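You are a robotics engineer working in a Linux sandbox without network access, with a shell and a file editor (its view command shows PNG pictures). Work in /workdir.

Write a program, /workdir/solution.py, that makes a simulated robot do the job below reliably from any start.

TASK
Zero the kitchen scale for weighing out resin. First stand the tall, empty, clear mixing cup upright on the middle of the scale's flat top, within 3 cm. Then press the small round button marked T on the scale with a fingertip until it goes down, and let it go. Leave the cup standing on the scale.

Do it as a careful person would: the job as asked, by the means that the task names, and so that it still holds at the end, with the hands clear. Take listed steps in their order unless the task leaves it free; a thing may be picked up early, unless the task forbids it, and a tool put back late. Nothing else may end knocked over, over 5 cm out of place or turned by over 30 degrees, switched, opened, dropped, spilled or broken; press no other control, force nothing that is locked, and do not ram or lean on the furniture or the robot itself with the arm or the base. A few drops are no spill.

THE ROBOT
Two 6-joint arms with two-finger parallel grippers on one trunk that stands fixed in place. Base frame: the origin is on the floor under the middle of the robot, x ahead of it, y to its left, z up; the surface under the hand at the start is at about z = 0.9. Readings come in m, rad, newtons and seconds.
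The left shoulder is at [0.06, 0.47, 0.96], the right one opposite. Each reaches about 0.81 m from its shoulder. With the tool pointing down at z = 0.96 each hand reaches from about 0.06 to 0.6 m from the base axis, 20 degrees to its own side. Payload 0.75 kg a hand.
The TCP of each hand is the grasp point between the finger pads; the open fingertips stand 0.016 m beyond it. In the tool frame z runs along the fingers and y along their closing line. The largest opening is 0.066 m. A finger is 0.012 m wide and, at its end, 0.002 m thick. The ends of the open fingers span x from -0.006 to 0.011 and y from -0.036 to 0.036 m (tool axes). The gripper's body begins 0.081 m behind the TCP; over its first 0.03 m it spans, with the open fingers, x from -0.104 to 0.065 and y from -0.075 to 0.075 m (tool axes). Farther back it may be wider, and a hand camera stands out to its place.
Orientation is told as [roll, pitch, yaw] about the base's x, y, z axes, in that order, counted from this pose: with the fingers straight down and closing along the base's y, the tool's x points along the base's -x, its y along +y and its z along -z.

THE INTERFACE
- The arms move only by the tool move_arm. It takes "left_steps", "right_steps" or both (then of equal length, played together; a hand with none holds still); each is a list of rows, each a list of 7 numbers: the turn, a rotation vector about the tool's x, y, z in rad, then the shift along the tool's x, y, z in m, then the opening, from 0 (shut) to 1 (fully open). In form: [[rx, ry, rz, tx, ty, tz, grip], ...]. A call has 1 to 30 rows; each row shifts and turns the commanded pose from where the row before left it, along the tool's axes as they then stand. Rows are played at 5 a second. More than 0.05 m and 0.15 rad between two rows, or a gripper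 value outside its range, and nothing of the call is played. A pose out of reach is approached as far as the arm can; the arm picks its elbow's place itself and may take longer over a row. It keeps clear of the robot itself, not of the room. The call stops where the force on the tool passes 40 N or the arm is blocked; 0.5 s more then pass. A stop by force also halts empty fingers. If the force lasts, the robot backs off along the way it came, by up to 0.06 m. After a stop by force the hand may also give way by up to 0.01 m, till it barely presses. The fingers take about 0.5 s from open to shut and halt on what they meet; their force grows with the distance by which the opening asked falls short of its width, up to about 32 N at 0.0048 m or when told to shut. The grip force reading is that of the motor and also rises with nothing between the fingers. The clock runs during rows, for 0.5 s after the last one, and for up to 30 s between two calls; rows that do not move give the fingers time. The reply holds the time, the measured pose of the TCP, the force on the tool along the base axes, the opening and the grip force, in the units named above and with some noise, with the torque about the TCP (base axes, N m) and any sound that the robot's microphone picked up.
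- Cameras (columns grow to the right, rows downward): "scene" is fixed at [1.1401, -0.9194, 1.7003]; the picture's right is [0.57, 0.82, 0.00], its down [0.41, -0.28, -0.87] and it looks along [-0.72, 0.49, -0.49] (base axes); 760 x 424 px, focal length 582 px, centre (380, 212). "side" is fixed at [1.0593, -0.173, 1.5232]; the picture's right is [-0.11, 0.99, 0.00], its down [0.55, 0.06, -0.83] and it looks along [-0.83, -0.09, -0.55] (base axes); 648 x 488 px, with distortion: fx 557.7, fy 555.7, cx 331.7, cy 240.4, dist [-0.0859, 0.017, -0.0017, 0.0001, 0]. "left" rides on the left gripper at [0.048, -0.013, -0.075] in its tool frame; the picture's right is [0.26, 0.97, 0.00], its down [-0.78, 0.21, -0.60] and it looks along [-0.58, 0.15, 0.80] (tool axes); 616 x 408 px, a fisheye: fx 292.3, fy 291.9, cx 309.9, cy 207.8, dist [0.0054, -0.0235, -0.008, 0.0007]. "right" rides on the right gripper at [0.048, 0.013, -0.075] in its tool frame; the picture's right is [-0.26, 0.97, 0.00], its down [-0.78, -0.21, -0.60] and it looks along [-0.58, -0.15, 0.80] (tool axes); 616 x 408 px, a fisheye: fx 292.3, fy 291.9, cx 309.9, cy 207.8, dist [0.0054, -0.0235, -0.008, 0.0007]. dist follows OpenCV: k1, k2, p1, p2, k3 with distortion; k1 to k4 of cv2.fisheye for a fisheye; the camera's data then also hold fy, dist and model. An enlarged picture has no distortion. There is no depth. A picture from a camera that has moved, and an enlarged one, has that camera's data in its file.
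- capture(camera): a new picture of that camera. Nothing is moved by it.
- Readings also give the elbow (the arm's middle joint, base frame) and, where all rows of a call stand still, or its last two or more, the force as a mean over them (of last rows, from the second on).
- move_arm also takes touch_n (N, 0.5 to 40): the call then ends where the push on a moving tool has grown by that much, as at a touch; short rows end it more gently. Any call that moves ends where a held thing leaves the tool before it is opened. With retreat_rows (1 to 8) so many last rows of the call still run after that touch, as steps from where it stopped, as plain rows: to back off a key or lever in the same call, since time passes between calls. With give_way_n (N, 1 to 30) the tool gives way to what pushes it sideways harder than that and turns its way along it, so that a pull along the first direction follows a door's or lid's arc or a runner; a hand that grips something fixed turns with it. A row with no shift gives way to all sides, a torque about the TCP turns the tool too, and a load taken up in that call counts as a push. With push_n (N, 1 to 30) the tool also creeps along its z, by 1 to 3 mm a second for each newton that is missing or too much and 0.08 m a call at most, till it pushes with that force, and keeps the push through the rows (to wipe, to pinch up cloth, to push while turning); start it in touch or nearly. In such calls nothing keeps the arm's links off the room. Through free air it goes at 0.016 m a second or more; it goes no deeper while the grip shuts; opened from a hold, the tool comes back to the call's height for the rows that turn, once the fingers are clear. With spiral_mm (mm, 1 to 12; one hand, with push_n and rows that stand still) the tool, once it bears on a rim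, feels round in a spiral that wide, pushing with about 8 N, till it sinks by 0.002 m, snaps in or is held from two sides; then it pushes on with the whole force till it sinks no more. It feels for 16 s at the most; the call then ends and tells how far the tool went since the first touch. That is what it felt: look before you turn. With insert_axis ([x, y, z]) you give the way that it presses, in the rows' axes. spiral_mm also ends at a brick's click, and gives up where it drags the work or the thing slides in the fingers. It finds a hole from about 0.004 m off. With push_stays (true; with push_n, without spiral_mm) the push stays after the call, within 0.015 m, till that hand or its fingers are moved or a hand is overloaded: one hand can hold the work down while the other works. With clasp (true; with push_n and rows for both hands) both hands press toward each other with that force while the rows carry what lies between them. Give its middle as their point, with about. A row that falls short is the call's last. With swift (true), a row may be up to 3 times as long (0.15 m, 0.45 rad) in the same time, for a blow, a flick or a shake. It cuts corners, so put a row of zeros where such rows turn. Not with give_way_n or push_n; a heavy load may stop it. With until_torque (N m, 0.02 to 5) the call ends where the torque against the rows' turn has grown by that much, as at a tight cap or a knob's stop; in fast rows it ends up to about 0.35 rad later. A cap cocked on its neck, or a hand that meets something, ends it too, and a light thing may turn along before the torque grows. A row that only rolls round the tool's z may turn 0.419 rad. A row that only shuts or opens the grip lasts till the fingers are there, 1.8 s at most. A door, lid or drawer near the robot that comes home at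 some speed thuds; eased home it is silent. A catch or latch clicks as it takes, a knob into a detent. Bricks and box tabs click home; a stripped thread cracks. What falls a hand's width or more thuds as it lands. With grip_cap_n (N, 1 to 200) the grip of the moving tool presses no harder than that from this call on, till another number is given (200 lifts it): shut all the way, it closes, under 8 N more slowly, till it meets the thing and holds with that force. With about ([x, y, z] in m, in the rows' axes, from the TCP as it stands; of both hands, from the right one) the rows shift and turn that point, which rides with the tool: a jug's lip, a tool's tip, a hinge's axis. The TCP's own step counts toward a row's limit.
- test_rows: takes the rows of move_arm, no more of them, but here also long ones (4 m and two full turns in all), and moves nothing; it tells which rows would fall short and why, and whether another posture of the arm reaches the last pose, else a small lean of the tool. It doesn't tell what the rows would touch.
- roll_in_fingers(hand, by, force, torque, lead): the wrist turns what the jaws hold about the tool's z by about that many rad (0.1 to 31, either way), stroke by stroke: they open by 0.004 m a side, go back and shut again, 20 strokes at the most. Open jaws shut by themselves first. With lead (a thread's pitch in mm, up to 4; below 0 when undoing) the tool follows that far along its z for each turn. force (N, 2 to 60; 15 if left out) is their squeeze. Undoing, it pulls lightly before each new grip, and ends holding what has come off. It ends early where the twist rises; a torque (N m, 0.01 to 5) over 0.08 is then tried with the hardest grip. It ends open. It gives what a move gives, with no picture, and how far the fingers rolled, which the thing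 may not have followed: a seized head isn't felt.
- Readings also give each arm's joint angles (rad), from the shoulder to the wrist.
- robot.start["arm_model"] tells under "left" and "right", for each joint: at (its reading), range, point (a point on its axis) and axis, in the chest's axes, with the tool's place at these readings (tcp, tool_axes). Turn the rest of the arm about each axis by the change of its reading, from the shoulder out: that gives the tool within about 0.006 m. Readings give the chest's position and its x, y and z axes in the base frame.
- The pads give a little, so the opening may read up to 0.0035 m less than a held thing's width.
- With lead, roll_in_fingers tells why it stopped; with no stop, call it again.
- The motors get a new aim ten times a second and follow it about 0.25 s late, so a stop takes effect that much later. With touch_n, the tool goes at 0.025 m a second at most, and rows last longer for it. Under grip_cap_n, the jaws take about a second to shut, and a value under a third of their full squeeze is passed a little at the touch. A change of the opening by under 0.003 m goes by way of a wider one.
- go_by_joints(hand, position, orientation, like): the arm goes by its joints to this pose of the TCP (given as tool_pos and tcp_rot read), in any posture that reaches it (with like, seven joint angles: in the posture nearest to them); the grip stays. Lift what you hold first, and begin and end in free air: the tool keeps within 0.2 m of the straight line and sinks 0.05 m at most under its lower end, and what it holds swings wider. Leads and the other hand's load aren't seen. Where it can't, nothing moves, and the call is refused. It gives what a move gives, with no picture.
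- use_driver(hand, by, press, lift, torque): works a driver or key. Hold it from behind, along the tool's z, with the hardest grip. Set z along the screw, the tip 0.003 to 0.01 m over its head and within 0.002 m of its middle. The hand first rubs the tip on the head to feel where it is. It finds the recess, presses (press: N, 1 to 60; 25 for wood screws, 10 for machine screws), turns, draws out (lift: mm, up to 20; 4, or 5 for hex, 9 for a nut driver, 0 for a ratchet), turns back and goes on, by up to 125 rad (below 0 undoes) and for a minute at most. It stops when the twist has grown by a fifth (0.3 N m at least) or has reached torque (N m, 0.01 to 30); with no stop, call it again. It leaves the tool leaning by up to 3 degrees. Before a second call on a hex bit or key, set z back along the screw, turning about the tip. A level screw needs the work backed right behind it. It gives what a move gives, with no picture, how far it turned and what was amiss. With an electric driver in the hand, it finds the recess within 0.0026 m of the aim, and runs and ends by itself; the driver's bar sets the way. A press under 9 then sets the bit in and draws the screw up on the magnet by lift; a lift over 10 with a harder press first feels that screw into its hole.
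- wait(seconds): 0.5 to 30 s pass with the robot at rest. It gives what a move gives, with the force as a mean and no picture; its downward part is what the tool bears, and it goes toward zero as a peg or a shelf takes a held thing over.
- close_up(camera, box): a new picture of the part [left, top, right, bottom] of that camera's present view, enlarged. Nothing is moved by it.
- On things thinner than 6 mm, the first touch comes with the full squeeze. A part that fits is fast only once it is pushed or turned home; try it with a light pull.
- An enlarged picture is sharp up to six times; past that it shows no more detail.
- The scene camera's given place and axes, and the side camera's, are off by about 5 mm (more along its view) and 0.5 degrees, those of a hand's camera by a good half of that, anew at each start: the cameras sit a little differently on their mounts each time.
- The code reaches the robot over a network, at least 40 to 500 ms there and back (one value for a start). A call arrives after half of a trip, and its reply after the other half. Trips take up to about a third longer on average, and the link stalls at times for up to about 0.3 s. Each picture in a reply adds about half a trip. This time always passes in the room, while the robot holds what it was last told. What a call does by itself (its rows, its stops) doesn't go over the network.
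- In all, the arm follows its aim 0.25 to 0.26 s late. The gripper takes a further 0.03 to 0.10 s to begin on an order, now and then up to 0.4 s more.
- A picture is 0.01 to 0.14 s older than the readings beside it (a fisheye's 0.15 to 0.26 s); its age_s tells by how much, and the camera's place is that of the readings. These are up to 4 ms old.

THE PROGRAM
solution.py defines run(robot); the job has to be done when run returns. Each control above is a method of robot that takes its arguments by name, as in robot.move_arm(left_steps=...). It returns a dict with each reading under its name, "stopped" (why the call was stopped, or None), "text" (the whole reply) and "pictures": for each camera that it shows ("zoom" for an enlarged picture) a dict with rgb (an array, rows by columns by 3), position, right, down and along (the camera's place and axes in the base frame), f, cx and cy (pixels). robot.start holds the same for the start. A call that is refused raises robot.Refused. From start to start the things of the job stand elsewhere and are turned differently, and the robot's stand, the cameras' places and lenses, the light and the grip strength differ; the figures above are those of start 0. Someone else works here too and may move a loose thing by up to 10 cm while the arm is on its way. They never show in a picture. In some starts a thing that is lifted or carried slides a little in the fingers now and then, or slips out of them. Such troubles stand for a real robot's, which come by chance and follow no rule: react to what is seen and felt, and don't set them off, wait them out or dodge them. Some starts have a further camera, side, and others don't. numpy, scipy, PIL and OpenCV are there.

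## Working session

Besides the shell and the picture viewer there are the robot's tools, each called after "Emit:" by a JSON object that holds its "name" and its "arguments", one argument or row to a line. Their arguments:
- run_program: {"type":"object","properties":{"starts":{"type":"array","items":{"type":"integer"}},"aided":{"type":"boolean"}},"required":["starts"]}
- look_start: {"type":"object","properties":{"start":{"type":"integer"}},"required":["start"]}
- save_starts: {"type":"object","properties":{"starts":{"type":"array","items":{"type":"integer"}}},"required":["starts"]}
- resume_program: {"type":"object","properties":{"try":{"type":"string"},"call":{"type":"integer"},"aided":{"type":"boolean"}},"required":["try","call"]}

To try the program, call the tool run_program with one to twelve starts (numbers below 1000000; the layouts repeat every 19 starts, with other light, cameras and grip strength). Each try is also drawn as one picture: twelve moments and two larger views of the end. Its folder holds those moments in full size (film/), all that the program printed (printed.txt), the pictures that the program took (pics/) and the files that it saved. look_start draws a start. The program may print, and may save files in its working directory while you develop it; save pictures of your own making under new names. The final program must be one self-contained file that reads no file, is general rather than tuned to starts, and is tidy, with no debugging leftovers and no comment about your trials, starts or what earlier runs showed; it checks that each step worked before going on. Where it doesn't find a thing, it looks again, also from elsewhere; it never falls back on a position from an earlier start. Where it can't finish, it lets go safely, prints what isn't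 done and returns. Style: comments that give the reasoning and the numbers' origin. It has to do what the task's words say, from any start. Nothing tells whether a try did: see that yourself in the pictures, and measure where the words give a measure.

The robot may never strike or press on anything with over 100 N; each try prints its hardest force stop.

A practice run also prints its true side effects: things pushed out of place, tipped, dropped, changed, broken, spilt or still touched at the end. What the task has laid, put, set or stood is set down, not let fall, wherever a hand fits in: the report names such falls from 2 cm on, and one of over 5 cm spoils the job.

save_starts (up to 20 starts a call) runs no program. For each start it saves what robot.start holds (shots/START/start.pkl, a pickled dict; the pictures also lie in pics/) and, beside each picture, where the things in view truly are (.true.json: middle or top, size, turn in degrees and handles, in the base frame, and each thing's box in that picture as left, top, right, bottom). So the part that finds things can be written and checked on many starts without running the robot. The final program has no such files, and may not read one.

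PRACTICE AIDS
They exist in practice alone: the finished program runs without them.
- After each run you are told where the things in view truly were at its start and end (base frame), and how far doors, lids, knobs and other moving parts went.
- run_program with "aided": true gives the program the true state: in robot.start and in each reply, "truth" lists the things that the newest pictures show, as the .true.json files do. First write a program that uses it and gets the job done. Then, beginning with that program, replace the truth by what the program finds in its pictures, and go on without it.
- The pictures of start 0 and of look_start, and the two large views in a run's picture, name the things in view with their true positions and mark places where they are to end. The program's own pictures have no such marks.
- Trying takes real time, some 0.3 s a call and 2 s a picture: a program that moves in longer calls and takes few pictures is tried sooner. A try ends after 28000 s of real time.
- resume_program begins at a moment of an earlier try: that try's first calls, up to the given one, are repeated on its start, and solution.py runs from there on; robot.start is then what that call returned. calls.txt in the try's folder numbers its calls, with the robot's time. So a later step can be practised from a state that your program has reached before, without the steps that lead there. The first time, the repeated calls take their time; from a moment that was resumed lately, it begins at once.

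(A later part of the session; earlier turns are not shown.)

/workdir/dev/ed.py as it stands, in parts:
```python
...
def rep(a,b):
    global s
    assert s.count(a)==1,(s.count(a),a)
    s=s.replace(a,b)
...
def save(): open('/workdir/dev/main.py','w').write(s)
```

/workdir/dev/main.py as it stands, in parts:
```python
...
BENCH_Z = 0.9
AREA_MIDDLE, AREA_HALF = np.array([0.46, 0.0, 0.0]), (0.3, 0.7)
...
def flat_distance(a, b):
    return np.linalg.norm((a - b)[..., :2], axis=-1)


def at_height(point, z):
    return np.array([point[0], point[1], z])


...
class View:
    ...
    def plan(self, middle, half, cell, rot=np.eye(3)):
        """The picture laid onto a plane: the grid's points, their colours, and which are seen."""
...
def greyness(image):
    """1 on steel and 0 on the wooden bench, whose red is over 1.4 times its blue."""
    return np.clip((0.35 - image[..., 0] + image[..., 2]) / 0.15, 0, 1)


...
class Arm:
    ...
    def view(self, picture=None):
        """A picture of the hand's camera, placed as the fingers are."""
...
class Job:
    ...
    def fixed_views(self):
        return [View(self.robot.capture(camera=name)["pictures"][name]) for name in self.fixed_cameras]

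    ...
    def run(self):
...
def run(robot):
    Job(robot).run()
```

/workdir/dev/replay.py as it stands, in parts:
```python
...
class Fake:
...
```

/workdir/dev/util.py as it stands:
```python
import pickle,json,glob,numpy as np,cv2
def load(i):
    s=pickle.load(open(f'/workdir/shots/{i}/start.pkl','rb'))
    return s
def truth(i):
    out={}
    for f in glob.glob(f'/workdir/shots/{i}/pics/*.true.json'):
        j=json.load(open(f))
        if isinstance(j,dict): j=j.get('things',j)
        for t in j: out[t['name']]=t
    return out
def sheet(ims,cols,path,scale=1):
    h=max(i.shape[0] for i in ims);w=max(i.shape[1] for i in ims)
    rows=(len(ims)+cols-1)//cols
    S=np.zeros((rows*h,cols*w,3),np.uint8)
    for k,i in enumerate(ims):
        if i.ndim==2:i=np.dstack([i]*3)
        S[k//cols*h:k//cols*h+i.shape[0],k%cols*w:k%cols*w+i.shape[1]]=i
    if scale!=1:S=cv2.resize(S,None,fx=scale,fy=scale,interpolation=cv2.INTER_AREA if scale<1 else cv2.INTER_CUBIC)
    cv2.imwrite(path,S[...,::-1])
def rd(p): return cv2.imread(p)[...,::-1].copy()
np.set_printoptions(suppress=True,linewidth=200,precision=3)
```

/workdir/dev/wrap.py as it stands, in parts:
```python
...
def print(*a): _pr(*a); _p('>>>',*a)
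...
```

```bash
cd /workdir/dev && sed -n 420,900p main.py
```

```text
        """Tool axes that lean outward from straight down, in the arm's plane through a point."""
        return turn(UP * heading(point - self.shoulder)) @ turn(-LEFT * lean) @ POINTING_DOWN

    def leaning(self, point, rot, local, bend=EASY_BEND):
        """The pose that puts a point given in the tool's axes on `point`: with the axes `rot`,
        leant outward as far as it takes to keep the elbow bent."""
        across = self.facing(point, 0)[:, 1]
        for lean in np.radians(np.arange(0, 66, 2)):
            leant = turn(-across * lean) @ rot
            if self.bend(point - leant @ local, leant) > min(bend, bend_for(leant)):
                return point - leant @ local, leant
        raise Setback(f"a place is out of the {self.name} arm's reach")

    def command(self, aim, way):
        """The pose to command so that the joints come to rest at their aim."""
        sag = SAG_PER_M * self.forward(aim)[2][2]
        return self.forward(aim + sag + way * (PLAY + PLAY_PER_SAG * np.abs(sag)))[:2]

    def anchor(self):
        """Rows only step the commanded pose, which no reading tells; so command the present pose outright."""
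        self.aim, self.way = self.joints, np.zeros(6)
        pos, rot = self.command(self.aim, self.way)
        angles = Rotation.from_matrix(rot @ POINTING_DOWN).as_euler("xyz")
        with suppress(self.robot.Refused):  # the command is then off by the joints' play at most
            self.read(self.robot.go_by_joints(hand=self.name, position=pos.tolist(), orientation=angles.tolist(),
                                              like=np.insert(self.joints, 2, 0).tolist()))

    def play(self, rows):
        reply = self.robot.move_arm(**{f"{self.name}_steps": np.array(rows, float).tolist()})
        self.read(reply)
        return reply

    def stroke(self, pos, rot, step):
        start, start_rot, _ = self.forward(self.aim)
        # Over a short way the tool keeps its present miss of the aim; over a long one it gets a new one.
        shift = pos - (self.pos if np.linalg.norm(pos - self.pos) < 0.08 else start)
        swing = rotvec_of(rot @ self.skew.T @ start_rot.T)
        count = int(np.clip(np.ceil(max(np.linalg.norm(shift) / step, np.linalg.norm(swing) / 0.09)), 1, 28))
        aim, way = self.aim, self.way
        commands = [self.command(aim, way)]
        for share in np.arange(1, count + 1) / count:
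            before, aim = aim, self.inverse(start + share * shift, turn(share * swing) @ start_rot, aim)
            if aim is None:
                raise Setback(f"a pose is out of the {self.name} arm's reach")
            way = np.clip(way + (aim - before) / 0.003, -1, 1)  # the play is crossed within 6 mrad of a reversal
            commands.append(self.command(aim, way))
        commands += commands[-1:] * 2
        reply = self.play([[*rotvec_of(r0.T @ r1), *(r0.T @ (p1 - p0)), self.grip]
                           for (p0, r0), (p1, r1) in zip(commands, commands[1:])])
        self.aim, self.way, self.parked = aim, way, False
        return reply

    def move(self, pos, rot, step=0.03):
        """Take the tool straight to a pose, `step` in each row, and let it come to rest."""
        for _ in range(4):
            reply = self.stroke(pos, rot, step)
            if not reply["stopped"]:
                return reply
            self.anchor()
            if "force" not in reply["stopped"] or self.joints[2] > EASY_BEND:  # then it wasn't mere friction
                break
            step /= 2
        raise Setback(f"the {self.name} arm was {reply['stopped']}")

    def set_grip(self, stages):
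        self.grip = stages[-1]
        self.play([[0] * 6 + [grip] for grip in (*stages, self.grip, self.grip)])

    @property
    def holding(self):
        """Shut on nothing, the fingers read 0; on the cup's wall, 2 mm or more."""
        return self.grip == 0 and self.width > 0.0008

    def let_go(self, depth):
        """Lower what is held by 2 mm at a time till the hand stops following, and open the fingers."""
        lag = 0.0
        for _ in range(round(depth / 0.002)):
            lower = self.pos - UP * 0.002
            self.move(lower, self.rot)
            lag = max(0.0, lag + self.pos[2] - lower[2])
            if lag > 0.0025:
                break
        self.set_grip(GRIP_STAGES)

    def rise(self):
        """Draw the fingertips straight up to travelling height."""
        tip = self.pos + self.rot @ FINGERTIP
        if tip[2] < TRAVEL_Z - 0.015:
            self.move(*self.leaning(at_height(tip, TRAVEL_Z), self.rot, FINGERTIP), 0.012)

    def park(self):
        """Wait in front of the arm's own shoulder, clear of the work and of the other arm."""
        if not self.parked:
            self.rise()
            spot = at_height(self.shoulder + 0.22 * AHEAD, TRAVEL_Z + 0.07)
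            self.grip = 1.0
            self.move(spot, self.facing(spot, 0))
            self.parked = True

    def calibrate_camera(self, view):
        """The camera sits some 3 mm off on its mount: find where the dark fingers really appear."""
        ends = FINGER_OUTLINE + LEFT * self.width / 2
        edges = [(a, b) for corners in (ends, (ends * [1, -1, 1])[::-1]) for a, b in zip(corners, corners[1:])]
        points, leads = (np.array([a + (share + lead) * (b - a) for a, b in edges for share in np.linspace(0.15, 0.85, 6)])
                         for lead in (0, 0.01))
        view.pos, view.rot = self.rot.T @ (view.pos - self.pos), self.rot.T @ view.rot
        inward = unit(view.project(leads) - view.project(points))[:, ::-1] * [1, -1]
        red = view.blurred(1.5)[..., 0].copy()
        offset = np.zeros(3)
        for reach, gap in ((0.012, 5), (0.003, 2), (0.001, 1)):
            trials = offset + reach * (np.indices((11, 11, 11)).reshape(3, -1).T / 5 - 1)
            pixels = view.project(points + trials[:, None])
            contrast = np.clip(sample(red, pixels - gap * inward) - sample(red, pixels + gap * inward), 0, 0.8)
            offset = trials[contrast.mean(axis=1).argmax()]
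        self.mount, self.mount_error = (view.pos, view.rot), -offset

    def view(self, picture=None):
        """A picture of the hand's camera, placed as the fingers are."""
        view = View(picture or self.robot.capture(camera=self.name)["pictures"][self.name])
        # The arm creeps on after a move; the picture's camera data tell where it is now.
        self.read_rot = view.rot @ self.mount[1].T
        self.pos = view.pos - self.read_rot @ self.mount[0]
        view.pos, view.rot = self.pos + self.rot @ (self.mount[0] + self.mount_error), self.rot @ self.mount[1]
        for side in (1, -1):
            corners = (FINGER_HULL + LEFT * self.width / 2) * [1, side, 1]
            edges = np.linspace(corners, np.roll(corners, 1, axis=0), 8).reshape(-1, 3)
            cv2.fillConvexPoly(view.clear, cv2.convexHull(view.project(self.pos + edges @ self.rot.T).astype(np.int32)), 0)
        return view

    def level_by(self, seen):
        """Learn the hand's true lean from a thing that stands level; give that thing's pose anew."""
        correction = righting(seen.rot[:, 2])
        self.skew = self.read_rot.T @ turn(correction) @ self.rot
        return seen.turned(correction, self.pos)

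    def look_at(self, point, distance, back=0.0, aside=0.0):
        """Picture a point from above. Drawn `back` a little, the hand sees it between the fingertips."""
        self.rise()
        self.grip = 1.0
        self.move(*self.leaning(point, self.facing(point, np.radians(5)), [-back, -aside, distance]))
        return self.view()


# ---------------------------------------------------------------- the job

# The rim is wider than the jaws open, so one finger goes inside the cup and one outside.
PINCH_DEPTH = 0.018  # of the fingertips' middle under the rim
# The more the fingers lean, the longer the arc of wall between their flat pads and the more
# readily the cup turns in them. Up to this far from the shoulder they lean by 35 degrees at most.
FIRM_REACH = 0.625


class Job:
    def __init__(self, robot):
        self.robot = robot
        self.arms = [Arm(robot, name) for name in ("left", "right")]
        pictures = robot.start["pictures"]
        self.fixed_cameras = {name: View(pictures[name]) for name in ("side", "scene") if name in pictures}
        self.scale = None
        self.placed = self.clicked = False
        self.presses = 0

    def nearest_arm(self, *places):
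        return min(self.arms, key=lambda arm: arm.stretch(*places))

    def use(self, arm):
        """Only one arm is over the work at a time."""
        for other in self.arms:
            if other is not arm:
                other.park()
        return arm

    def close_up(self, camera, view, point, radius):
        middle, reach = view.project(point), radius * view.pixels_per_m(point)
        box = np.clip([middle - reach, middle + reach], 0, view.size - 1).astype(int).ravel().tolist()
        return self.robot.close_up(camera=camera, box=box)["pictures"]["zoom"]

    def fixed_views(self):
        return [View(self.robot.capture(camera=name)["pictures"][name]) for name in self.fixed_cameras]

    def sweep(self):
        """Pictures by the hands from over the bench, for what the fixed cameras miss."""
        for y in (-0.1, 0.1, -0.35, 0.35):
            for x in (0.42, 0.56):
                spot = np.array([x, y, BENCH_Z])
                arm = self.use(self.nearest_arm(spot))
                yield arm.look_at(spot, 0.27, back=0.05), spot

    def edge_distance(self, point):
        """How far a point lies outside the scale's outline; below 0 over the scale."""
        return np.max(np.abs((point - self.scale.pos) @ self.scale.rot)[..., :2] - SCALE_HALF, axis=-1)

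    def standing_at(self, point):
        return at_height(point, (SCALE_Z if self.edge_distance(point) < 0 else BENCH_Z) + CUP_HEIGHT)

    def scale_from_afar(self, middle, half):
        """The scale by the fixed cameras, though not which of its ends is the front."""
        yaws = np.radians(range(-90, 90, 3))
        return best([guess for view in self.fixed_views()
                     for guess in scale_guesses(view, PLATE, at_height(middle, SCALE_Z), half, yaws)], 0.5)

    def find_scale(self):
        found = self.scale_from_afar(AREA_MIDDLE, AREA_HALF)
        if found:
            return found
        for view, spot in self.sweep():
            found = scale_by_hand(view, at_height(spot, SCALE_Z), 0.15, np.radians(range(0, 360, 5)))
            if found:
                return Sighting(at_height(found.pos, SCALE_Z), turn(UP * heading(found.rot[:, 0])))
        raise Setback("the scale is not to be seen")

    def rim_from_afar(self, camera, near, within):
        """The rim is about a pixel thick in a fixed camera, so it is sought in an enlarged picture."""
        view = View(self.close_up(camera, self.fixed_cameras[camera], near, within + 2 * RIM_RADIUS))
        return next((guess.pos for guess in rim_guesses(view, near, (within, within))
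                     if fit(view, RIM, guess, (0.004, 0.002, 0.0015), swing=0.02).support > 0.6), None)

    def find_cup(self):
        guesses = [(guess, name) for name, view in zip(self.fixed_cameras, self.fixed_views())
                   for guess in rim_guesses(view, at_height(AREA_MIDDLE, BENCH_Z + CUP_HEIGHT), AREA_HALF)]
        for guess, camera in sorted(guesses, key=lambda g: -g[0].support)[:4]:
            if (found := self.rim_from_afar(camera, guess.pos, 0.02)) is not None:
                return found
        for view, spot in self.sweep():
            found = rim_by_hand(view, spot + UP * CUP_HEIGHT, 0.2)
            if found:
                return found.pos
        raise Setback("no standing cup is to be seen")

    def yaws_near_scale(self):
        """A hand's camera is turned by up to 8 degrees from its readings."""
        return heading(self.scale.rot[:, 0]) + np.radians(range(-9, 10, 3))

    def inspect(self):
        """Look at the scale from above. Gives the arm, its picture and the scale as seen in it."""
        for back, aside in ((0.05, 0), (0.07, 0.04), (0.03, -0.04)):
            self.scale = self.scale or self.find_scale()
            arm = self.use(self.nearest_arm(self.scale.pos))
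            view = arm.look_at(self.scale.point(BUTTON / 4), 0.25, back, aside)
            seen = (scale_by_hand(view, self.scale.pos, 0.04, self.yaws_near_scale())
                    or scale_by_hand(view, self.scale.pos, 0.13, np.radians(range(0, 360, 5))))
            if seen:
                level = arm.level_by(seen)
                self.scale = Sighting(at_height(level.pos, SCALE_Z), level.rot)
                return arm, view, seen
            self.scale = None
            arm.park()
        raise Setback("the scale's panel is not to be seen")

    def pinch_pose(self, arm, cup, lean):
        """The tool's pose with the cup's wall between its pads, on the side away from the other arm."""
        rot = arm.facing(cup, lean)
        wall = cup + np.sign(arm.shoulder[1]) * rot[:, 1] * (RIM_RADIUS - 0.001)
        # The fingers' run along the wall is kept to 13 mm, and centred where the wall is parallel to the pads.
        depth = min(PINCH_DEPTH, 0.013 / np.tan(lean))
        tip = wall + depth * (unit(at_height(cup - arm.shoulder, 0)) * np.tan(lean) / 2 - UP)
        return tip - rot @ FINGERTIP, rot

    def least_lean(self, arm, *places):
        """The least lean with which the arm holds the cup at carrying height over all these places."""
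        farthest = at_height(max(places, key=arm.stretch), SCALE_Z + CUP_HEIGHT + CLEARANCE)
        for lean in np.radians(range(15, 66, 2)):  # below 15 degrees the inner finger hides half the rim
            pos, rot = self.pinch_pose(arm, farthest, lean)
            if arm.bend(pos, rot) > bend_for(rot):
                return lean
        raise Setback(f"the cup's way is out of the {arm.name} arm's reach")

    def stopover(self, cup, hand_view):
        """A bare spot of the bench that is easy to reach both from the cup's side and from the scale's."""
        cell, bare = 0.005, False
        for view in (hand_view, *self.fixed_views()):
            points, image, shown = view.plan(at_height(AREA_MIDDLE, BENCH_Z), AREA_HALF, cell)
            # From the robot's side the bench's front looks like its top; the top surely reaches the cup.
            bare |= shown & (greyness(image) < 0.8) & ((points[..., 0] < view.pos[0]) | (points[..., 0] > cup[0]))
        bare |= flat_distance(points, cup) < 0.065
        bare = cv2.blur(bare.astype(np.float32), (round(0.09 / cell),) * 2) > 0.93  # all but its bolt holes
        # The cup's foot, 27 mm in radius, then stays 4 cm from the scale.
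        spots = np.vstack([points[bare & (self.edge_distance(points) > 0.07)], at_height(cup, BENCH_Z)])
        stretch = np.maximum(self.nearest_arm(cup).stretch(spots), self.nearest_arm(self.scale.pos).stretch(spots))
        return spots[np.argmin(np.maximum(stretch, FIRM_REACH - 0.02) + 0.1 * flat_distance(spots, cup))]

    def sight_cup(self, arm, near):
        """The cup as seen from above by the hand that is to take it, and that picture."""
        for back, aside in ((0.01, 0), (0.04, 0.03)):
            view = self.use(arm).look_at(near, 0.15, back, aside)
            seen = rim_by_hand(view, near, 0.13)
            if seen:
                return arm.level_by(seen).pos, view
        raise Setback("the cup is not where it was")

    def pinch(self, arm, cup, goal):
        """Pinch the cup's wall, leaning so that the goal is in reach too. Gives the cup as it stood."""
        lean = self.least_lean(arm, cup, goal)
        # A last look, with the fingertips 3 cm short of the rim, in case the cup was moved meanwhile.
        pos, rot = self.pinch_pose(arm, cup, lean)
        arm.grip = PINCH_OPENING
        arm.move(pos - rot[:, 2] * (PINCH_DEPTH + 0.03) / np.cos(lean), rot, 0.02)
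        seen = rim_by_hand(arm.view(), cup, 0.03)
        if seen is None or flat_distance(seen.pos, cup) > 0.015:
            raise Setback("the cup is no longer under the hand")
        seen = arm.level_by(seen)
        arm.move(*self.pinch_pose(arm, seen.pos, lean), 0.012)
        close = self.cup_in_fingers(arm, arm.view(), seen)
        if close is None or np.linalg.norm(close.pos - seen.pos) > 0.015:
            raise Setback("the cup's wall is not between the fingers")
        pos, rot = self.pinch_pose(arm, close.pos, lean)
        if np.linalg.norm(pos - arm.pos) > 0.003:
            arm.move(pos, rot, 0.003)
        arm.set_grip(GRIP_STAGES[::-1])
        return close

    def cup_in_fingers(self, arm, view, expected):
        """The rim from close by, where the fingers hide a third of it; it may have swung about the pinch."""
        found = fit(view, RIM, expected, (0.006, 0.003, 0.0015), swing=0.3)
        if found.support > 0.55:
            return found
        guesses = [expected.turned([x, y, 0], arm.pos) for x in np.linspace(-0.4, 0.4, 7) for y in np.linspace(-0.4, 0.4, 7)]
        guesses = [g for guess in guesses for g in rim_guesses(view, guess.pos, (0.02, 0.02), guess.rot)]
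        return best([found] + [fit(view, RIM, g, (0.005, 0.003, 0.0015), swing=0.3) for g in strongest(guesses, 6, 0.002)], 0.42)

    def check_hold(self, arm, cup):
        """Where the held cup is now, for it may have slid in the fingers; and the picture of it."""
        view = arm.view()
        if not arm.holding:
            raise Setback("the cup is not in the fingers")
        return self.cup_in_fingers(arm, view, cup) or cup, view

    def bring(self, arm, cup, place, step):
        """Take the held cup to a place, setting it as upright as the arm's reach allows."""
        held = Sighting(arm.rot.T @ (cup.pos - arm.pos), arm.rot.T @ cup.rot)
        swivel = turn(UP * (heading(place - arm.shoulder) - heading(cup.pos - arm.shoulder)))
        upright = swivel @ turn(righting(cup.rot[:, 2])) @ arm.rot
        arm.move(*arm.leaning(place, upright, held.pos, LEAST_BEND), step)
        return self.check_hold(arm, Sighting(arm.pos + arm.rot @ held.pos, arm.rot @ held.rot))

    def scale_below(self, view, cup, near):
        """The scale from over its middle, where three of its edges show round and through the held cup."""
        cv2.polylines(view.clear, [view.project(cup.point(RIM[:, :3])).astype(np.int32)], True, 0, 17)
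        guesses = scale_guesses(view, PLATE, near, (0.04, 0.04), self.yaws_near_scale())
        return best([fit(view, PLATE, guess, (0.008, 0.004, 0.002), [0.02, 0.02, 0.002], [0.01, 0.01, 0.1])
                     for guess in strongest(guesses, 3, 0.01)], 0.65)

    def scale_has_moved(self):
        """Whether the fixed cameras see the scale elsewhere by more than their own error."""
        found = self.scale_from_afar(self.scale.pos, (0.13, 0.13))
        moved = found is not None and flat_distance(found.pos, self.scale.pos) > 0.04
        if moved:
            self.scale = found
        return moved

    def carry(self, arm, start, goal):
        """Pick the cup up, take it over the goal and set it down. Gives where it stands."""
        cup = self.pinch(arm, start, goal)
        # The cup's height as this arm saw it holds the arm's own error, which is kept for the way.
        error = cup.pos - self.standing_at(cup.pos)
        carrying_z = SCALE_Z + CUP_HEIGHT + CLEARANCE + error[2]
        cup, _ = self.check_hold(arm, cup)
        cup, _ = self.bring(arm, cup, at_height(cup.pos, carrying_z), 0.01)
        cup, view = self.bring(arm, cup, at_height(goal, carrying_z), 0.02)

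        onto_scale = self.edge_distance(goal) < 0
        below = self.scale_below(view, cup, goal + error) if onto_scale else None
        if below:
            goal = below.pos
        elif self.scale_has_moved():  # get clear of its edge; the next round does the rest
            inner = np.r_[SCALE_HALF - 0.06, 0]
            well_on = self.scale.point(np.clip((goal - self.scale.pos) @ self.scale.rot, -inner, inner))
            goal = well_on if onto_scale else self.stopover(start, view)
            cup, _ = self.bring(arm, cup, at_height(goal, carrying_z), 0.02)

        place = self.standing_at(goal) + error
        cup, _ = self.bring(arm, cup, place + UP * CLEARANCE, 0.006)
        arm.move(arm.pos + UP * (place[2] + 0.004 - cup.pos[2]), arm.rot, 0.004)
        arm.let_go(0.02)
        arm.rise()
        return place

    def move_cup(self, cup):
        """Put the cup on the scale; by way of a stop on the bench, where that makes for a firmer hold."""
        cup = self.standing_at(cup)
        arm = self.nearest_arm(cup, self.scale.pos)
        if arm.stretch(cup, self.scale.pos) > FIRM_REACH - 0.015:  # the fixed cameras may be off by that much
            giver, taker = self.nearest_arm(cup), self.nearest_arm(self.scale.pos)
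            cup, view = self.sight_cup(giver, cup)
            arm, spot = self.nearest_arm(cup, self.scale.pos), self.stopover(cup, view)
            if arm.stretch(cup, self.scale.pos) > max(FIRM_REACH, taker.stretch(spot, self.scale.pos) + 0.01):
                arm, cup = taker, self.carry(giver, cup, spot)
        cup, _ = self.sight_cup(arm, cup)
        self.carry(arm, cup, self.scale.pos)

    def watch_cup(self, cup):
        """Note where each fixed camera sees the cup. Gives a check that fails once one sees it elsewhere."""
        noted = {camera: self.rim_from_afar(camera, cup, 0.04) for camera in self.fixed_cameras}

        def check():
            for camera, before in noted.items():
                now = None if before is None else self.rim_from_afar(camera, before, 0.1)
                if now is not None and flat_distance(now, before) > 0.01:
                    raise Setback("the cup was moved")

        return check

    def press_button(self, arm, cup):
        """Come down on the button with the shut fingers till it clicks."""
        scale, check_cup = self.scale, self.watch_cup(cup)
        # Upright, the gripper's body would pass only 5 mm over the cup; leaning away makes that 20.
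        away = turn(np.cross(UP, unit(scale.rot @ at_height(BUTTON, 0))) * np.radians(15))
        above = scale.point(BUTTON) + UP * (CUP_HEIGHT + 0.02)
        pos, rot = arm.leaning(above, away @ arm.facing(above, np.radians(5)), FINGERTIP)
        arm.grip = 0.0
        arm.move(pos, rot)
        for gap in (0.06, 0.025):
            check_cup()
            arm.move(scale.point(BUTTON) + UP * gap - rot @ FINGERTIP, rot, gap / 3)
            view = arm.view()
            seen = scale_by_hand(view, scale.pos, 0.02, self.yaws_near_scale())
            if seen is None:
                raise Setback("the button is no longer under the hand")
            scale = arm.level_by(seen)
        check_cup()
        self.presses += 1
        reply = arm.move(scale.point(BUTTON) + UP * 0.005 - rot @ FINGERTIP, rot, 0.005)
        for _ in range(8):  # to 11 mm below the button's top as seen; the soft arm makes a few newtons of that
            if "click" in reply["text"]:
                self.clicked = True
                arm.move(arm.pos - UP * 0.004, rot, 0.002)  # it clicks halfway down: follow through
                break
            reply = arm.move(arm.pos - UP * 0.002, rot)
        arm.rise()

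    def advance(self):
        """Look at the scale and do what is due next. True once the job is seen to be done."""
        arm, view, scale = self.inspect()
        cup = cup_on_scale(view, scale)
        self.placed = cup is not None and np.hypot(*cup[:2]) < CENTRED
        if not self.placed:
            self.clicked, self.presses = False, 0  # a press counts only after the cup is in place
            self.move_cup(self.find_cup() if cup is None else self.scale.point(cup))
        elif self.clicked and reads_zero(arm.view(self.close_up(arm.name, view, scale.point(DISPLAY), 0.08)), self.scale):
            print(f"Done: the cup stands {np.hypot(*cup[:2]) * 1000:.0f} mm from the scale's middle, and the display reads 0 g.")
            return True
        elif self.presses < 3:
            self.press_button(arm, self.scale.point(cup))
        return False

    def withdraw(self):
        """Set down whatever is held, and take both hands clear of the work."""
        for arm in self.arms:
            with suppress(Setback, self.robot.Refused):
                if arm.holding:
                    arm.let_go(0.05)
            with suppress(Setback, self.robot.Refused):
                if arm.holding:  # it could go no lower
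                    arm.set_grip(GRIP_STAGES)
                arm.park()

    def run(self):
        for arm in self.arms:
            arm.anchor()
        done = False
        for _ in range(12):  # three rounds if nothing goes wrong
            try:
                done = self.advance()
            except (Setback, self.robot.Refused) as setback:
                print(f"Looking again: {setback}.")
                self.withdraw()
            if done:
                break
        self.withdraw()
        if not self.placed:
            print("Not done: the cup does not stand on the middle of the scale, and the scale is not zeroed with it.")
        elif not done:
            print("Not done: the cup stands on the scale, but the scale was not seen to go to zero.")


def run(robot):
    Job(robot).run()
```

```bash
cd /workdir/dev && cat mk.sh wrap.py ed.py; ls; ls ../runs | tail -30
```

```text
cat /workdir/dev/main.py /workdir/dev/wrap.py $1 > /workdir/solution.py


# ---- dev wrapper
import pickle as _pk, traceback as _tb, sys as _sys
_run=run; _fit=fit; _move=Arm.move; _LOG=[]; _OUT=[]; _pr=print; _FITS=[]
np.set_printoptions(precision=1,suppress=True,linewidth=200)
def _p(*a): _OUT.append(' '.join(' '.join(map(str,a)).split()))
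def print(*a): _pr(*a); _p('>>>',*a)
def fit(view,shape,guess,*a,**k):
    s=_fit(view,shape,guess,*a,**k)
    n=[k for k,v in globals().items() if v is shape][0]
    _FITS.append((len(_LOG)-1,n,s.support,view.project(s.point(shape[:,:3]))))
    _p('  fit',len(_LOG)-1,n,round(s.support,2),'g',round(float(guess.support),2),s.pos*1000,np.degrees(-righting(s.rot[:,2]))[:2],round(np.degrees(heading(s.rot[:,0])),1)); return s
def _mv(self,pos,rot,*a,**k):
    try: return _move(self,pos,rot,*a,**k)
    finally: _OUT[-1]+=' '+' '.join(f'| {_sys._getframe(1).f_code.co_name} err {(self.pos-pos)*1000} lean {np.degrees(np.arccos(-self.rot[2,2])):.0f} el {self.joints[2]:.2f}'.split())
Arm.move=_mv
class _Proxy:
    def __init__(s,r): s._r=r; s.start=r.start; s.Refused=r.Refused; _LOG.append(('start',{},r.start))
    def __getattr__(s,n):
        def f(**k):
            r=getattr(s._r,n)(**k); _LOG.append((n,k,r))
            if n=='move_arm':
                h='left' if 'left_steps' in k else 'right'; T={t['name']:t for t in r.get('truth',[])}; c=T.get('mixing cup'); b=T.get('kitchen scale tare button')
                _p(len(_LOG)-1,r['time_s'],h[0],np.array(r[h+'_tool_pos'])*1000,'Fz',r[h+'_force'][2],'w',r[h+'_width'],r[h+'_grip_force'],(r['stopped'] or '')[:70],r.get('heard',''),*(('cup',c['centre'],c['tilt']) if c else ()))
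            return r
        return f
def run(robot):
    try: _run(_Proxy(robot))
    except Exception: print(_tb.format_exc()[-500:])
    _pk.dump((_LOG,_FITS),open('log.pkl','wb')); open('dbg.txt','w').write('\n'.join(_OUT)+'\n')
s=open('/workdir/dev/main.py').read()
def rep(a,b):
    global s
    assert s.count(a)==1,(s.count(a),a)
    s=s.replace(a,b)
def between(a,b,new):
    global s
    i=s.index(a); j=s.index(b,i) if b else len(s); s=s[:i]+new+s[j:]
def save(): open('/workdir/dev/main.py','w').write(s)
a.png
a0.png
a1.png
b.png
bare.py
below.pkl
below.py
c.png
cam.py
ed.py
ed1.py
ed2.py
ed3.py
ed4.py
frc.py
hov.py
kin.py
lag.py
lag2.py
left.png
main.py
main_v1.py
main_v2.py
mk.sh
moves.py
prs.py
replay.py
right.png
show.py
side.png
slide.py
t1.py
t2.py
t3.py
t4.py
util.py
vision.py
wat.py
wrap.py
012_start10
012_start11
012_start12
012_start13
012_start14
012_start15
012_start2
012_start4
012_start5
012_start6
012_start7
012_start9
013_start15
013_start16
013_start17
013_start18
013_start20
013_start4
013_start6
013_start7
014_start16
014_start21
014_start22
014_start24
014_start25
014_start26
014_start27
014_start28
014_start29
014_start30
```

```bash
cd /workdir/dev && cp main.py main_v3.py && cat bare.py replay.py show.py; cat ../runs/014_start28/dbg.txt | head -80
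```

```text
from replay import *
from main import *
ims=[]
def stop(self,cup,hv):
    vs=(hv,*self.fixed_views()); row=[]
    for v in vs:
        p,im,sh=v.plan(np.array([.46,0,BENCH_Z]),(.25,.25),0.005)
        rgb=(np.exp(im)-15).clip(0,255).astype(np.uint8); g=rgb.copy(); g[(greyness(im)>=.8)|~sh]=(0,0,255)
        row+=[rgb[::-1,::-1],g[::-1,::-1]]
    ims.append(np.hstack(row)); raise End
Job.stopover=stop
for d in sys.argv[1:]:
    try: main.run(Fake(d))
    except End: pass
sheet(ims,1,'a.png',2)
# replay a log through the present main.py
from util import *; import main,sys
class End(Exception): pass
class Fake:
    class Refused(Exception): pass
    def __init__(s,d):
        s.L=pickle.load(open(glob.glob('/workdir/runs/'+d)[0]+'/log.pkl','rb'))[0]; s.start=s.L[0][2]; s.i=0
    def __getattr__(s,n):
        def f(**k):
            s.i+=1
            if s.i>=len(s.L) or s.L[s.i][0]!=n: raise End((s.i,n))
            return s.L[s.i][2]
        return f
# show.py RUNDIR [call ...] : compact log (best fit per picture/shape); with calls (or 'all') draws the fits into a.png
from util import *; import sys,re
d=glob.glob('/workdir/runs/'+sys.argv[1])[0]
if len(sys.argv)==2:
    best={};out=[]
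    for l in open(d+'/dbg.txt'):
        w=l.split()
        if w and w[0]=='fit':
            k=(w[1],w[2])
            if k not in best: best[k]=(len(out),-1); out.append('')
            if float(w[3])>best[k][1]: best[k]=(best[k][0],float(w[3])); out[best[k][0]]='  '+l
        else: out.append(l)
    print(''.join(out))
else:
    L,F=pickle.load(open(d+'/log.pkl','rb')); ims=[]
    for i,(n,k,r) in enumerate(L):
        if i and r.get('pictures') and (sys.argv[2]=='all' or str(i) in sys.argv[2:]):
            im=list(r['pictures'].values())[0]['rgb'].copy()
            for sh in set(f[1] for f in F if f[0]==i):
                f=max((f for f in F if f[0]==i and f[1]==sh),key=lambda f:f[2])
                for q in f[3]: cv2.circle(im,(int(q[0]),int(q[1])),1,(0,255,0) if sh!='PANEL' else (255,0,0),-1)
            im=cv2.resize(im,(616,408)); cv2.putText(im,str(i),(10,30),0,1,(255,255,0),2); ims.append(im)
    sheet(ims,min(len(ims),4 if len(ims)>6 else 3),'/workdir/dev/a.png',.6 if len(ims)>6 else .8)
5 7.0 r [ 278.6 -471.2 1130.3] Fz 0.0 w 0.066 0.0 cup [0.501, -0.09, 0.947] 0 | park err [-1.4 -1.1 -1.7] lean 0 el 1.76
6 9.9 l [ 346.3 146.2 1157.9] Fz -11.7 w 0.066 0.0 cup [0.501, -0.09, 0.947] 0 | look_at err [-0.6 -1.6 0. ] lean 9 el 0.95
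fit 7 PANEL 0.93 g 0.85 [417.2 105.1 923.4] [ 1. -0.1] 3.8
fit 7 PANEL 0.89 g 0.82 [417.3 104.7 922. ] [0.7 0.4] 3.6
fit 7 PANEL 0.91 g 0.77 [417.4 104.5 920.9] [0.5 0.5] 3.6
fit 7 PANEL 0.96 g 0.68 [416.8 106. 924.7] [ 1.6 -0.1] 4.1
fit 7 WHOLE_SCALE 0.93 g 0.93 [417.5 103.7 918.3] [-1. 1.1] 3.3
fit 7 WHOLE_SCALE 0.93 g 0.93 [417.5 103.7 918.3] [-1. 1.1] 3.4
fit 7 WHOLE_SCALE 0.92 g 0.89 [417.4 103.7 918.3] [-0.9 1.1] 3.4
fit 7 WHOLE_SCALE 0.92 g 0.89 [417.4 103.7 918.3] [-1. 1.1] 3.4
fit 7 WHOLE_SCALE 0.93 g 0.91 [417.5 103.7 918.3] [-1. 1.] 3.4
fit 7 WHOLE_SCALE 0.92 g 0.91 [417.5 103.7 918.3] [-1. 1.1] 3.4
fit 7 WHOLE_SCALE 0.93 g 0.96 [417.5 103.7 918.3] [-0.9 1.1] 3.4
fit 7 WHOLE_SCALE 0.92 g 0.96 [417.5 103.7 918.2] [-1.1 1.1] 3.4
fit 7 RIM 0.06 g 0.24 [348.2 97.7 988.8] [-0.2 -0.4] 0.0
fit 7 RIM 0.08 g 0.24 [ 348.8 120.6 1030.3] [-2.4 0.7] 0.0
fit 7 RIM 0.07 g 0.24 [ 342.6 105.6 1028.1] [-3.5 2.7] -0.0
fit 7 RIM 0.06 g 0.23 [ 342.5 102.7 1018.3] [-2.6 4. ] -0.1
fit 7 RIM 0.08 g 0.23 [335. 92.2 993.7] [-2.1 -0.6] 0.0
fit 10 RIM 0.99 g 0.74 [ 491.1 -118.1 1019.5] [ 0.5 -0.1] -0.0
11 14.7 l [ 277.4 468.3 1131.4] Fz 9.0 w 0.066 0.0 cup [0.501, -0.09, 0.947] 0 | park err [-2.6 -1.6 -0.6] lean 0 el 1.76
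12 18.3 r [ 453.7 -134.1 1128.3] Fz -8.0 w 0.066 0.1 cup [0.501, -0.09, 0.947] 0 | look_at err [1.3 1.3 0.1] lean 23 el 0.95
fit 13 RIM 1.0 g 0.88 [ 498.7 -89.1 1003.2] [ 2.1 -2.5] -0.0
fit 13 RIM 1.0 g 0.67 [ 498.7 -89.1 1003.2] [ 2.1 -2.4] -0.0
fit 13 RIM 1.0 g 0.57 [ 498.6 -89.2 1003.3] [ 2.1 -2.4] -0.0
fit 13 RIM 1.0 g 0.47 [ 498.7 -89.1 1003.2] [ 2. -2.5] -0.0
fit 13 RIM 1.0 g 0.43 [ 498.7 -89.1 1003.2] [ 2. -2.5] -0.0
16 20.1 r [ 445.1 -138.3 1136.9] Fz 6.8 w 0.066 0.0 cup [0.501, -0.09, 0.947] 0 | look_at err [-0.5 -3.1 0.7] lean 21 el 1.00
fit 17 RIM 1.0 g 0.89 [493.1 -94.3 999.1] [-0. -0.3] 0.0
fit 17 RIM 1.0 g 0.62 [493.2 -94.3 999. ] [-0.1 -0.4] 0.0
fit 17 RIM 1.0 g 0.58 [493.1 -94.3 999.1] [-0. -0.4] 0.0
fit 17 RIM 1.0 g 0.4 [493.2 -94.2 999. ] [-0. -0.4] 0.0
fit 17 RIM 1.0 g 0.34 [493.1 -94.3 999.1] [-0. -0.4] 0.0
18 22.7 r [ 478.3 -153.5 1051.7] Fz 2.5 w 0.033 0.0 cup [0.501, -0.09, 0.947] 0 | pinch err [ 0.3 -0.7 3. ] lean 45 el 1.73
fit 19 RIM 0.92 g 0.55 [ 492.9 -96.3 1000. ] [-0.9 1.9] 0.1
fit 19 RIM 0.94 g 0.46 [ 492.8 -96.3 1000.1] [-1. 1.9] 0.0
fit 19 RIM 0.92 g 0.4 [ 492.9 -96.2 1000.1] [-1. 1.9] -0.0
fit 19 RIM 0.92 g 0.39 [ 493. -96.2 1000. ] [-0.9 1.9] 0.1
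fit 19 RIM 0.47 g 0.34 [511.2 -84.1 988.2] [ 1. -1.2] -0.1
20 25.3 r [ 516.7 -119.8 1004.2] Fz -0.2 w 0.033 0.2 cup [0.501, -0.09, 0.947] 0 | pinch err [0.4 2.8 0.7] lean 45 el 1.58
fit 21 RIM 0.64 g 0.94 [495.2 -93.4 999.5] [0.7 0.6] -2.9
22 28.0 r [ 517.8 -117.7 1005.9] Fz -0.8 w 0.0031 33.2 cup [0.5, -0.092, 0.948] 1
fit 23 RIM 0.71 g 0.64 [494.2 -94. 999.2] [1.1 0.2] -3.0
24 29.9 r [ 516.5 -120. 1040.4] Fz -9.3 w 0.0024 33.5 cup [0.502, -0.096, 0.978] 6 | bring err [ 0.2 -1.3 0.2] lean 45 el 1.50
fit 25 RIM 0.61 g 0.0 [ 491.4 -100. 1033.4] [-3. -8.5] -2.1
26 33.4 r [ 453.1 94.9 1036.4] Fz -8.7 w 0.0024 33.4 cup [0.425, 0.113, 0.978] 2 | bring err [ 1.7 -0.4 1.6] lean 42 el 0.52
fit 27 RIM 0.6 g 0.0 [ 423.8 97.6 1036.9] [-1.6 1.4] 19.1
fit 27 PLATE 0.85 g 0.24 [416.3 113.3 923.3] [ 0.1 -0.1] 2.2
fit 27 PLATE 0.4 g 0.15 [417.6 73.6 923.5] [0. 0.] 1.8
fit 27 PLATE 0.42 g 0.14 [416.6 148.6 921.6] [-0.1 -0.1] 2.1
28 35.5 r [ 444.4 112.5 1038.9] Fz 5.8 w 0.0024 33.1 cup [0.418, 0.132, 0.98] 3 | bring err [0.2 2.8 5.9] lean 44 el 0.51
fit 29 RIM 0.65 g 0.0 [ 415.4 111.2 1039.8] [-0.1 -0.5] 23.7
30 37.6 r [ 442.8 110.5 1026.2] Fz 9.4 w 0.0024 32.5 cup [0.416, 0.131, 0.967] 4 | carry err [-0.2 -0.5 6.2] lean 45 el 0.68
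31 38.8 r [ 442.4 109.8 1026.5] Fz 8.6 w 0.0024 33.4 cup [0.416, 0.131, 0.967] 5 | let_go err [-0.4 -0.7 2.3] lean 46 el 0.73
32 39.9 r [ 442.2 109.7 1026.6] Fz 9.4 w 0.0024 32.8 cup [0.417, 0.133, 0.968] 7 | let_go err [-0.2 -0.1 2.1] lean 48 el 0.79
33 42.3 r [ 442.3 108.8 1025.6] Fz 1.6 w 0.0326 0.0 cup [0.409, 0.133, 0.965] 0
34 44.2 r [ 442.2 112.9 1066.8] Fz 1.8 w 0.0326 0.0 cup [0.409, 0.133, 0.965] 0 | rise err [ 0.4 4.9 -9. ] lean 53 el 0.75
35 49.4 r [ 278. -471.8 1134.7] Fz -7.2 w 0.0656 0.0 cup [0.409, 0.133, 0.965] 0 | park err [-2. -1.7 2.7] lean 0 el 1.76
36 52.6 l [ 338.8 159. 1155.7] Fz -15.4 w 0.066 0.0 cup [0.409, 0.133, 0.965] 0 | look_at err [-3.1 0.4 -2.2] lean 9 el 1.05
fit 37 PANEL 0.91 g 0.86 [421.2 108.5 922.4] [ 1.2 -1.2] 3.6
fit 37 PANEL 0.91 g 0.86 [421. 108.9 923.7] [ 1.6 -1.4] 3.7
fit 37 PANEL 0.91 g 0.78 [421.3 108.2 921.2] [ 0.9 -1. ] 3.6
fit 37 PANEL 0.91 g 0.61 [421.4 108.2 922. ] [ 1.2 -0.7] 3.3
fit 37 WHOLE_SCALE 0.94 g 0.91 [421.3 108. 919.3] [0. 0.] 3.5
fit 37 WHOLE_SCALE 0.93 g 0.91 [421.3 108. 919.2] [0.1 0. ] 3.5
fit 37 WHOLE_SCALE 0.94 g 0.91 [421.3 108. 919.3] [ 0.1 -0. ] 3.5
fit 37 WHOLE_SCALE 0.93 g 0.91 [421.3 108. 919.2] [0. 0.] 3.5
fit 37 WHOLE_SCALE 0.93 g 0.91 [421.3 108. 919.2] [ 0. -0.] 3.5
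fit 37 WHOLE_SCALE 0.93 g 0.91 [421.3 107.9 919.2] [-0.1 -0. ] 3.5
fit 37 WHOLE_SCALE 0.93 g 0.91 [421.3 108. 919.2] [-0. -0.] 3.5
fit 37 WHOLE_SCALE 0.93 g 0.91 [421.3 108. 919.3] [0. 0.] 3.5
fit 37 RIM 1.0 g 0.85 [ 404.3 134.1 1021.1] [-0.4 0.2] -0.0
fit 37 RIM 1.0 g 0.63 [ 404.3 134.1 1021.1] [-0.4 0.2] -0.0
fit 37 RIM 1.0 g 0.44 [ 404.4 134.1 1021. ] [-0.5 0.2] -0.0
fit 37 RIM 1.0 g 0.41 [ 404.3 134.1 1021.1] [-0.4 0.2] -0.0
fit 37 RIM 0.58 g 0.38 [ 423.7 129.5 1003.7] [-5.6 13.6] -0.8
38 54.9 l [ 376.6 161.4 1157. ] Fz -13.7 w 0.066 0.0 cup [0.409, 0.133, 0.965] 0 | look_at err [-1. -0.4 1.1] lean 13 el 0.99
fit 39 RIM 1.0 g 0.85 [ 406.4 134.7 1020.6] [-0.4 -0. ] -0.0
fit 39 RIM 1.0 g 0.5 [ 406.4 134.7 1020.6] [-0.3 -0. ] -0.0
fit 39 RIM 1.0 g 0.46 [ 406.4 134.7 1020.6] [-0.4 -0.1] -0.0
```

```bash
cd /workdir/dev && cat > ed5.py <<'EOF'
from ed import *
rep('''            # From the robot's side the bench's front looks like its top; the top surely reaches the cup.
            bare |= shown & (greyness(image) < 0.8) & ((points[..., 0] < view.pos[0]) | (points[..., 0] > cup[0]))
''','''            redness = image[..., 0] - image[..., 2]  # a sheen takes up to half of the wood's away
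            # From the robot's side the bench's front looks like its top, which surely reaches under the things.
            on_top = (points[..., 0] < view.pos[0]) | (points[..., 0] > min(cup[0] - 0.03, self.scale.pos[0] - 0.05))
            bare |= shown & on_top & (redness > 0.4 * np.median(redness[shown]))
''')
save()
EOF
python ed5.py
cat > bare.py <<'EOF'
from replay import *
from main import *
ims=[]
orig=Job.stopover
def stop(self,cup,hv):
    fv=self.fixed_views(); self.fixed_views=lambda: fv
    spot=orig(self,cup,hv)
    vs=(hv,*fv); row=[]
    for v in vs:
        p,im,sh=v.plan(at_height(AREA_MIDDLE,BENCH_Z),AREA_HALF,0.005)
        red=im[...,0]-im[...,2]
        rgb=(np.exp(im)-15).clip(0,255).astype(np.uint8); g=rgb.copy(); g[(red<=.4*np.median(red[sh]))|~sh]=(0,0,255)
        for a in (rgb,g):
            a[abs(flat_distance(p,spot)-.03)<.003]=(0,255,0); a[abs(flat_distance(p,cup)-.03)<.003]=(255,255,0)
        row+=[rgb[::-1,::-1][:,70:210],g[::-1,::-1][:,70:210]]
        print(round(float(np.median(red[sh])),2),end=' ')
    print(cup,spot)
    ims.append(np.hstack(row)); raise End
Job.stopover=stop
for d in sys.argv[1:]:
    try: print(d,end=' '); main.run(Fake(d))
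    except End as e: print(e) if e.args else 0
sheet(ims,1,'a.png',1.6)
EOF
python bare.py 014_start{16,21,22,24,25,26,27,28,29,30}
```

```text
014_start16 0.46 0.29 0.38 [ 0.537 -0.116  0.997] [ 0.34  -0.065  0.9  ]
014_start21 0.54 0.28 0.41 [ 0.516 -0.112  0.996] [ 0.375 -0.045  0.9  ]
014_start22 0.42 0.3 0.24 [ 0.554 -0.154  0.995] [ 0.275 -0.105  0.9  ]
014_start24 0.42 0.29 0.33 [ 0.502 -0.055  0.986] [ 0.435 -0.005  0.9  ]
014_start25 0.51 0.14 0.21 [ 0.531 -0.157  0.994] [ 0.26 -0.11  0.9 ]
014_start26 0.53 0.34 -0.01 [ 0.418 -0.095  0.993] [ 0.365 -0.05   0.9  ]
014_start27 0.46 0.27 0.08 [ 0.457 -0.036  0.997] [ 0.435 -0.005  0.9  ]
014_start28 0.44 0.31 0.1 [ 0.493 -0.094  1.   ] [ 0.37 -0.05  0.9 ]
014_start29 0.56 0.27 0.28 [ 0.495 -0.099  0.992] [ 0.35 -0.06  0.9 ]
014_start30 0.47 0.43 0.33 [ 0.534 -0.053  1.   ] [ 0.435 -0.005  0.9  ]
```

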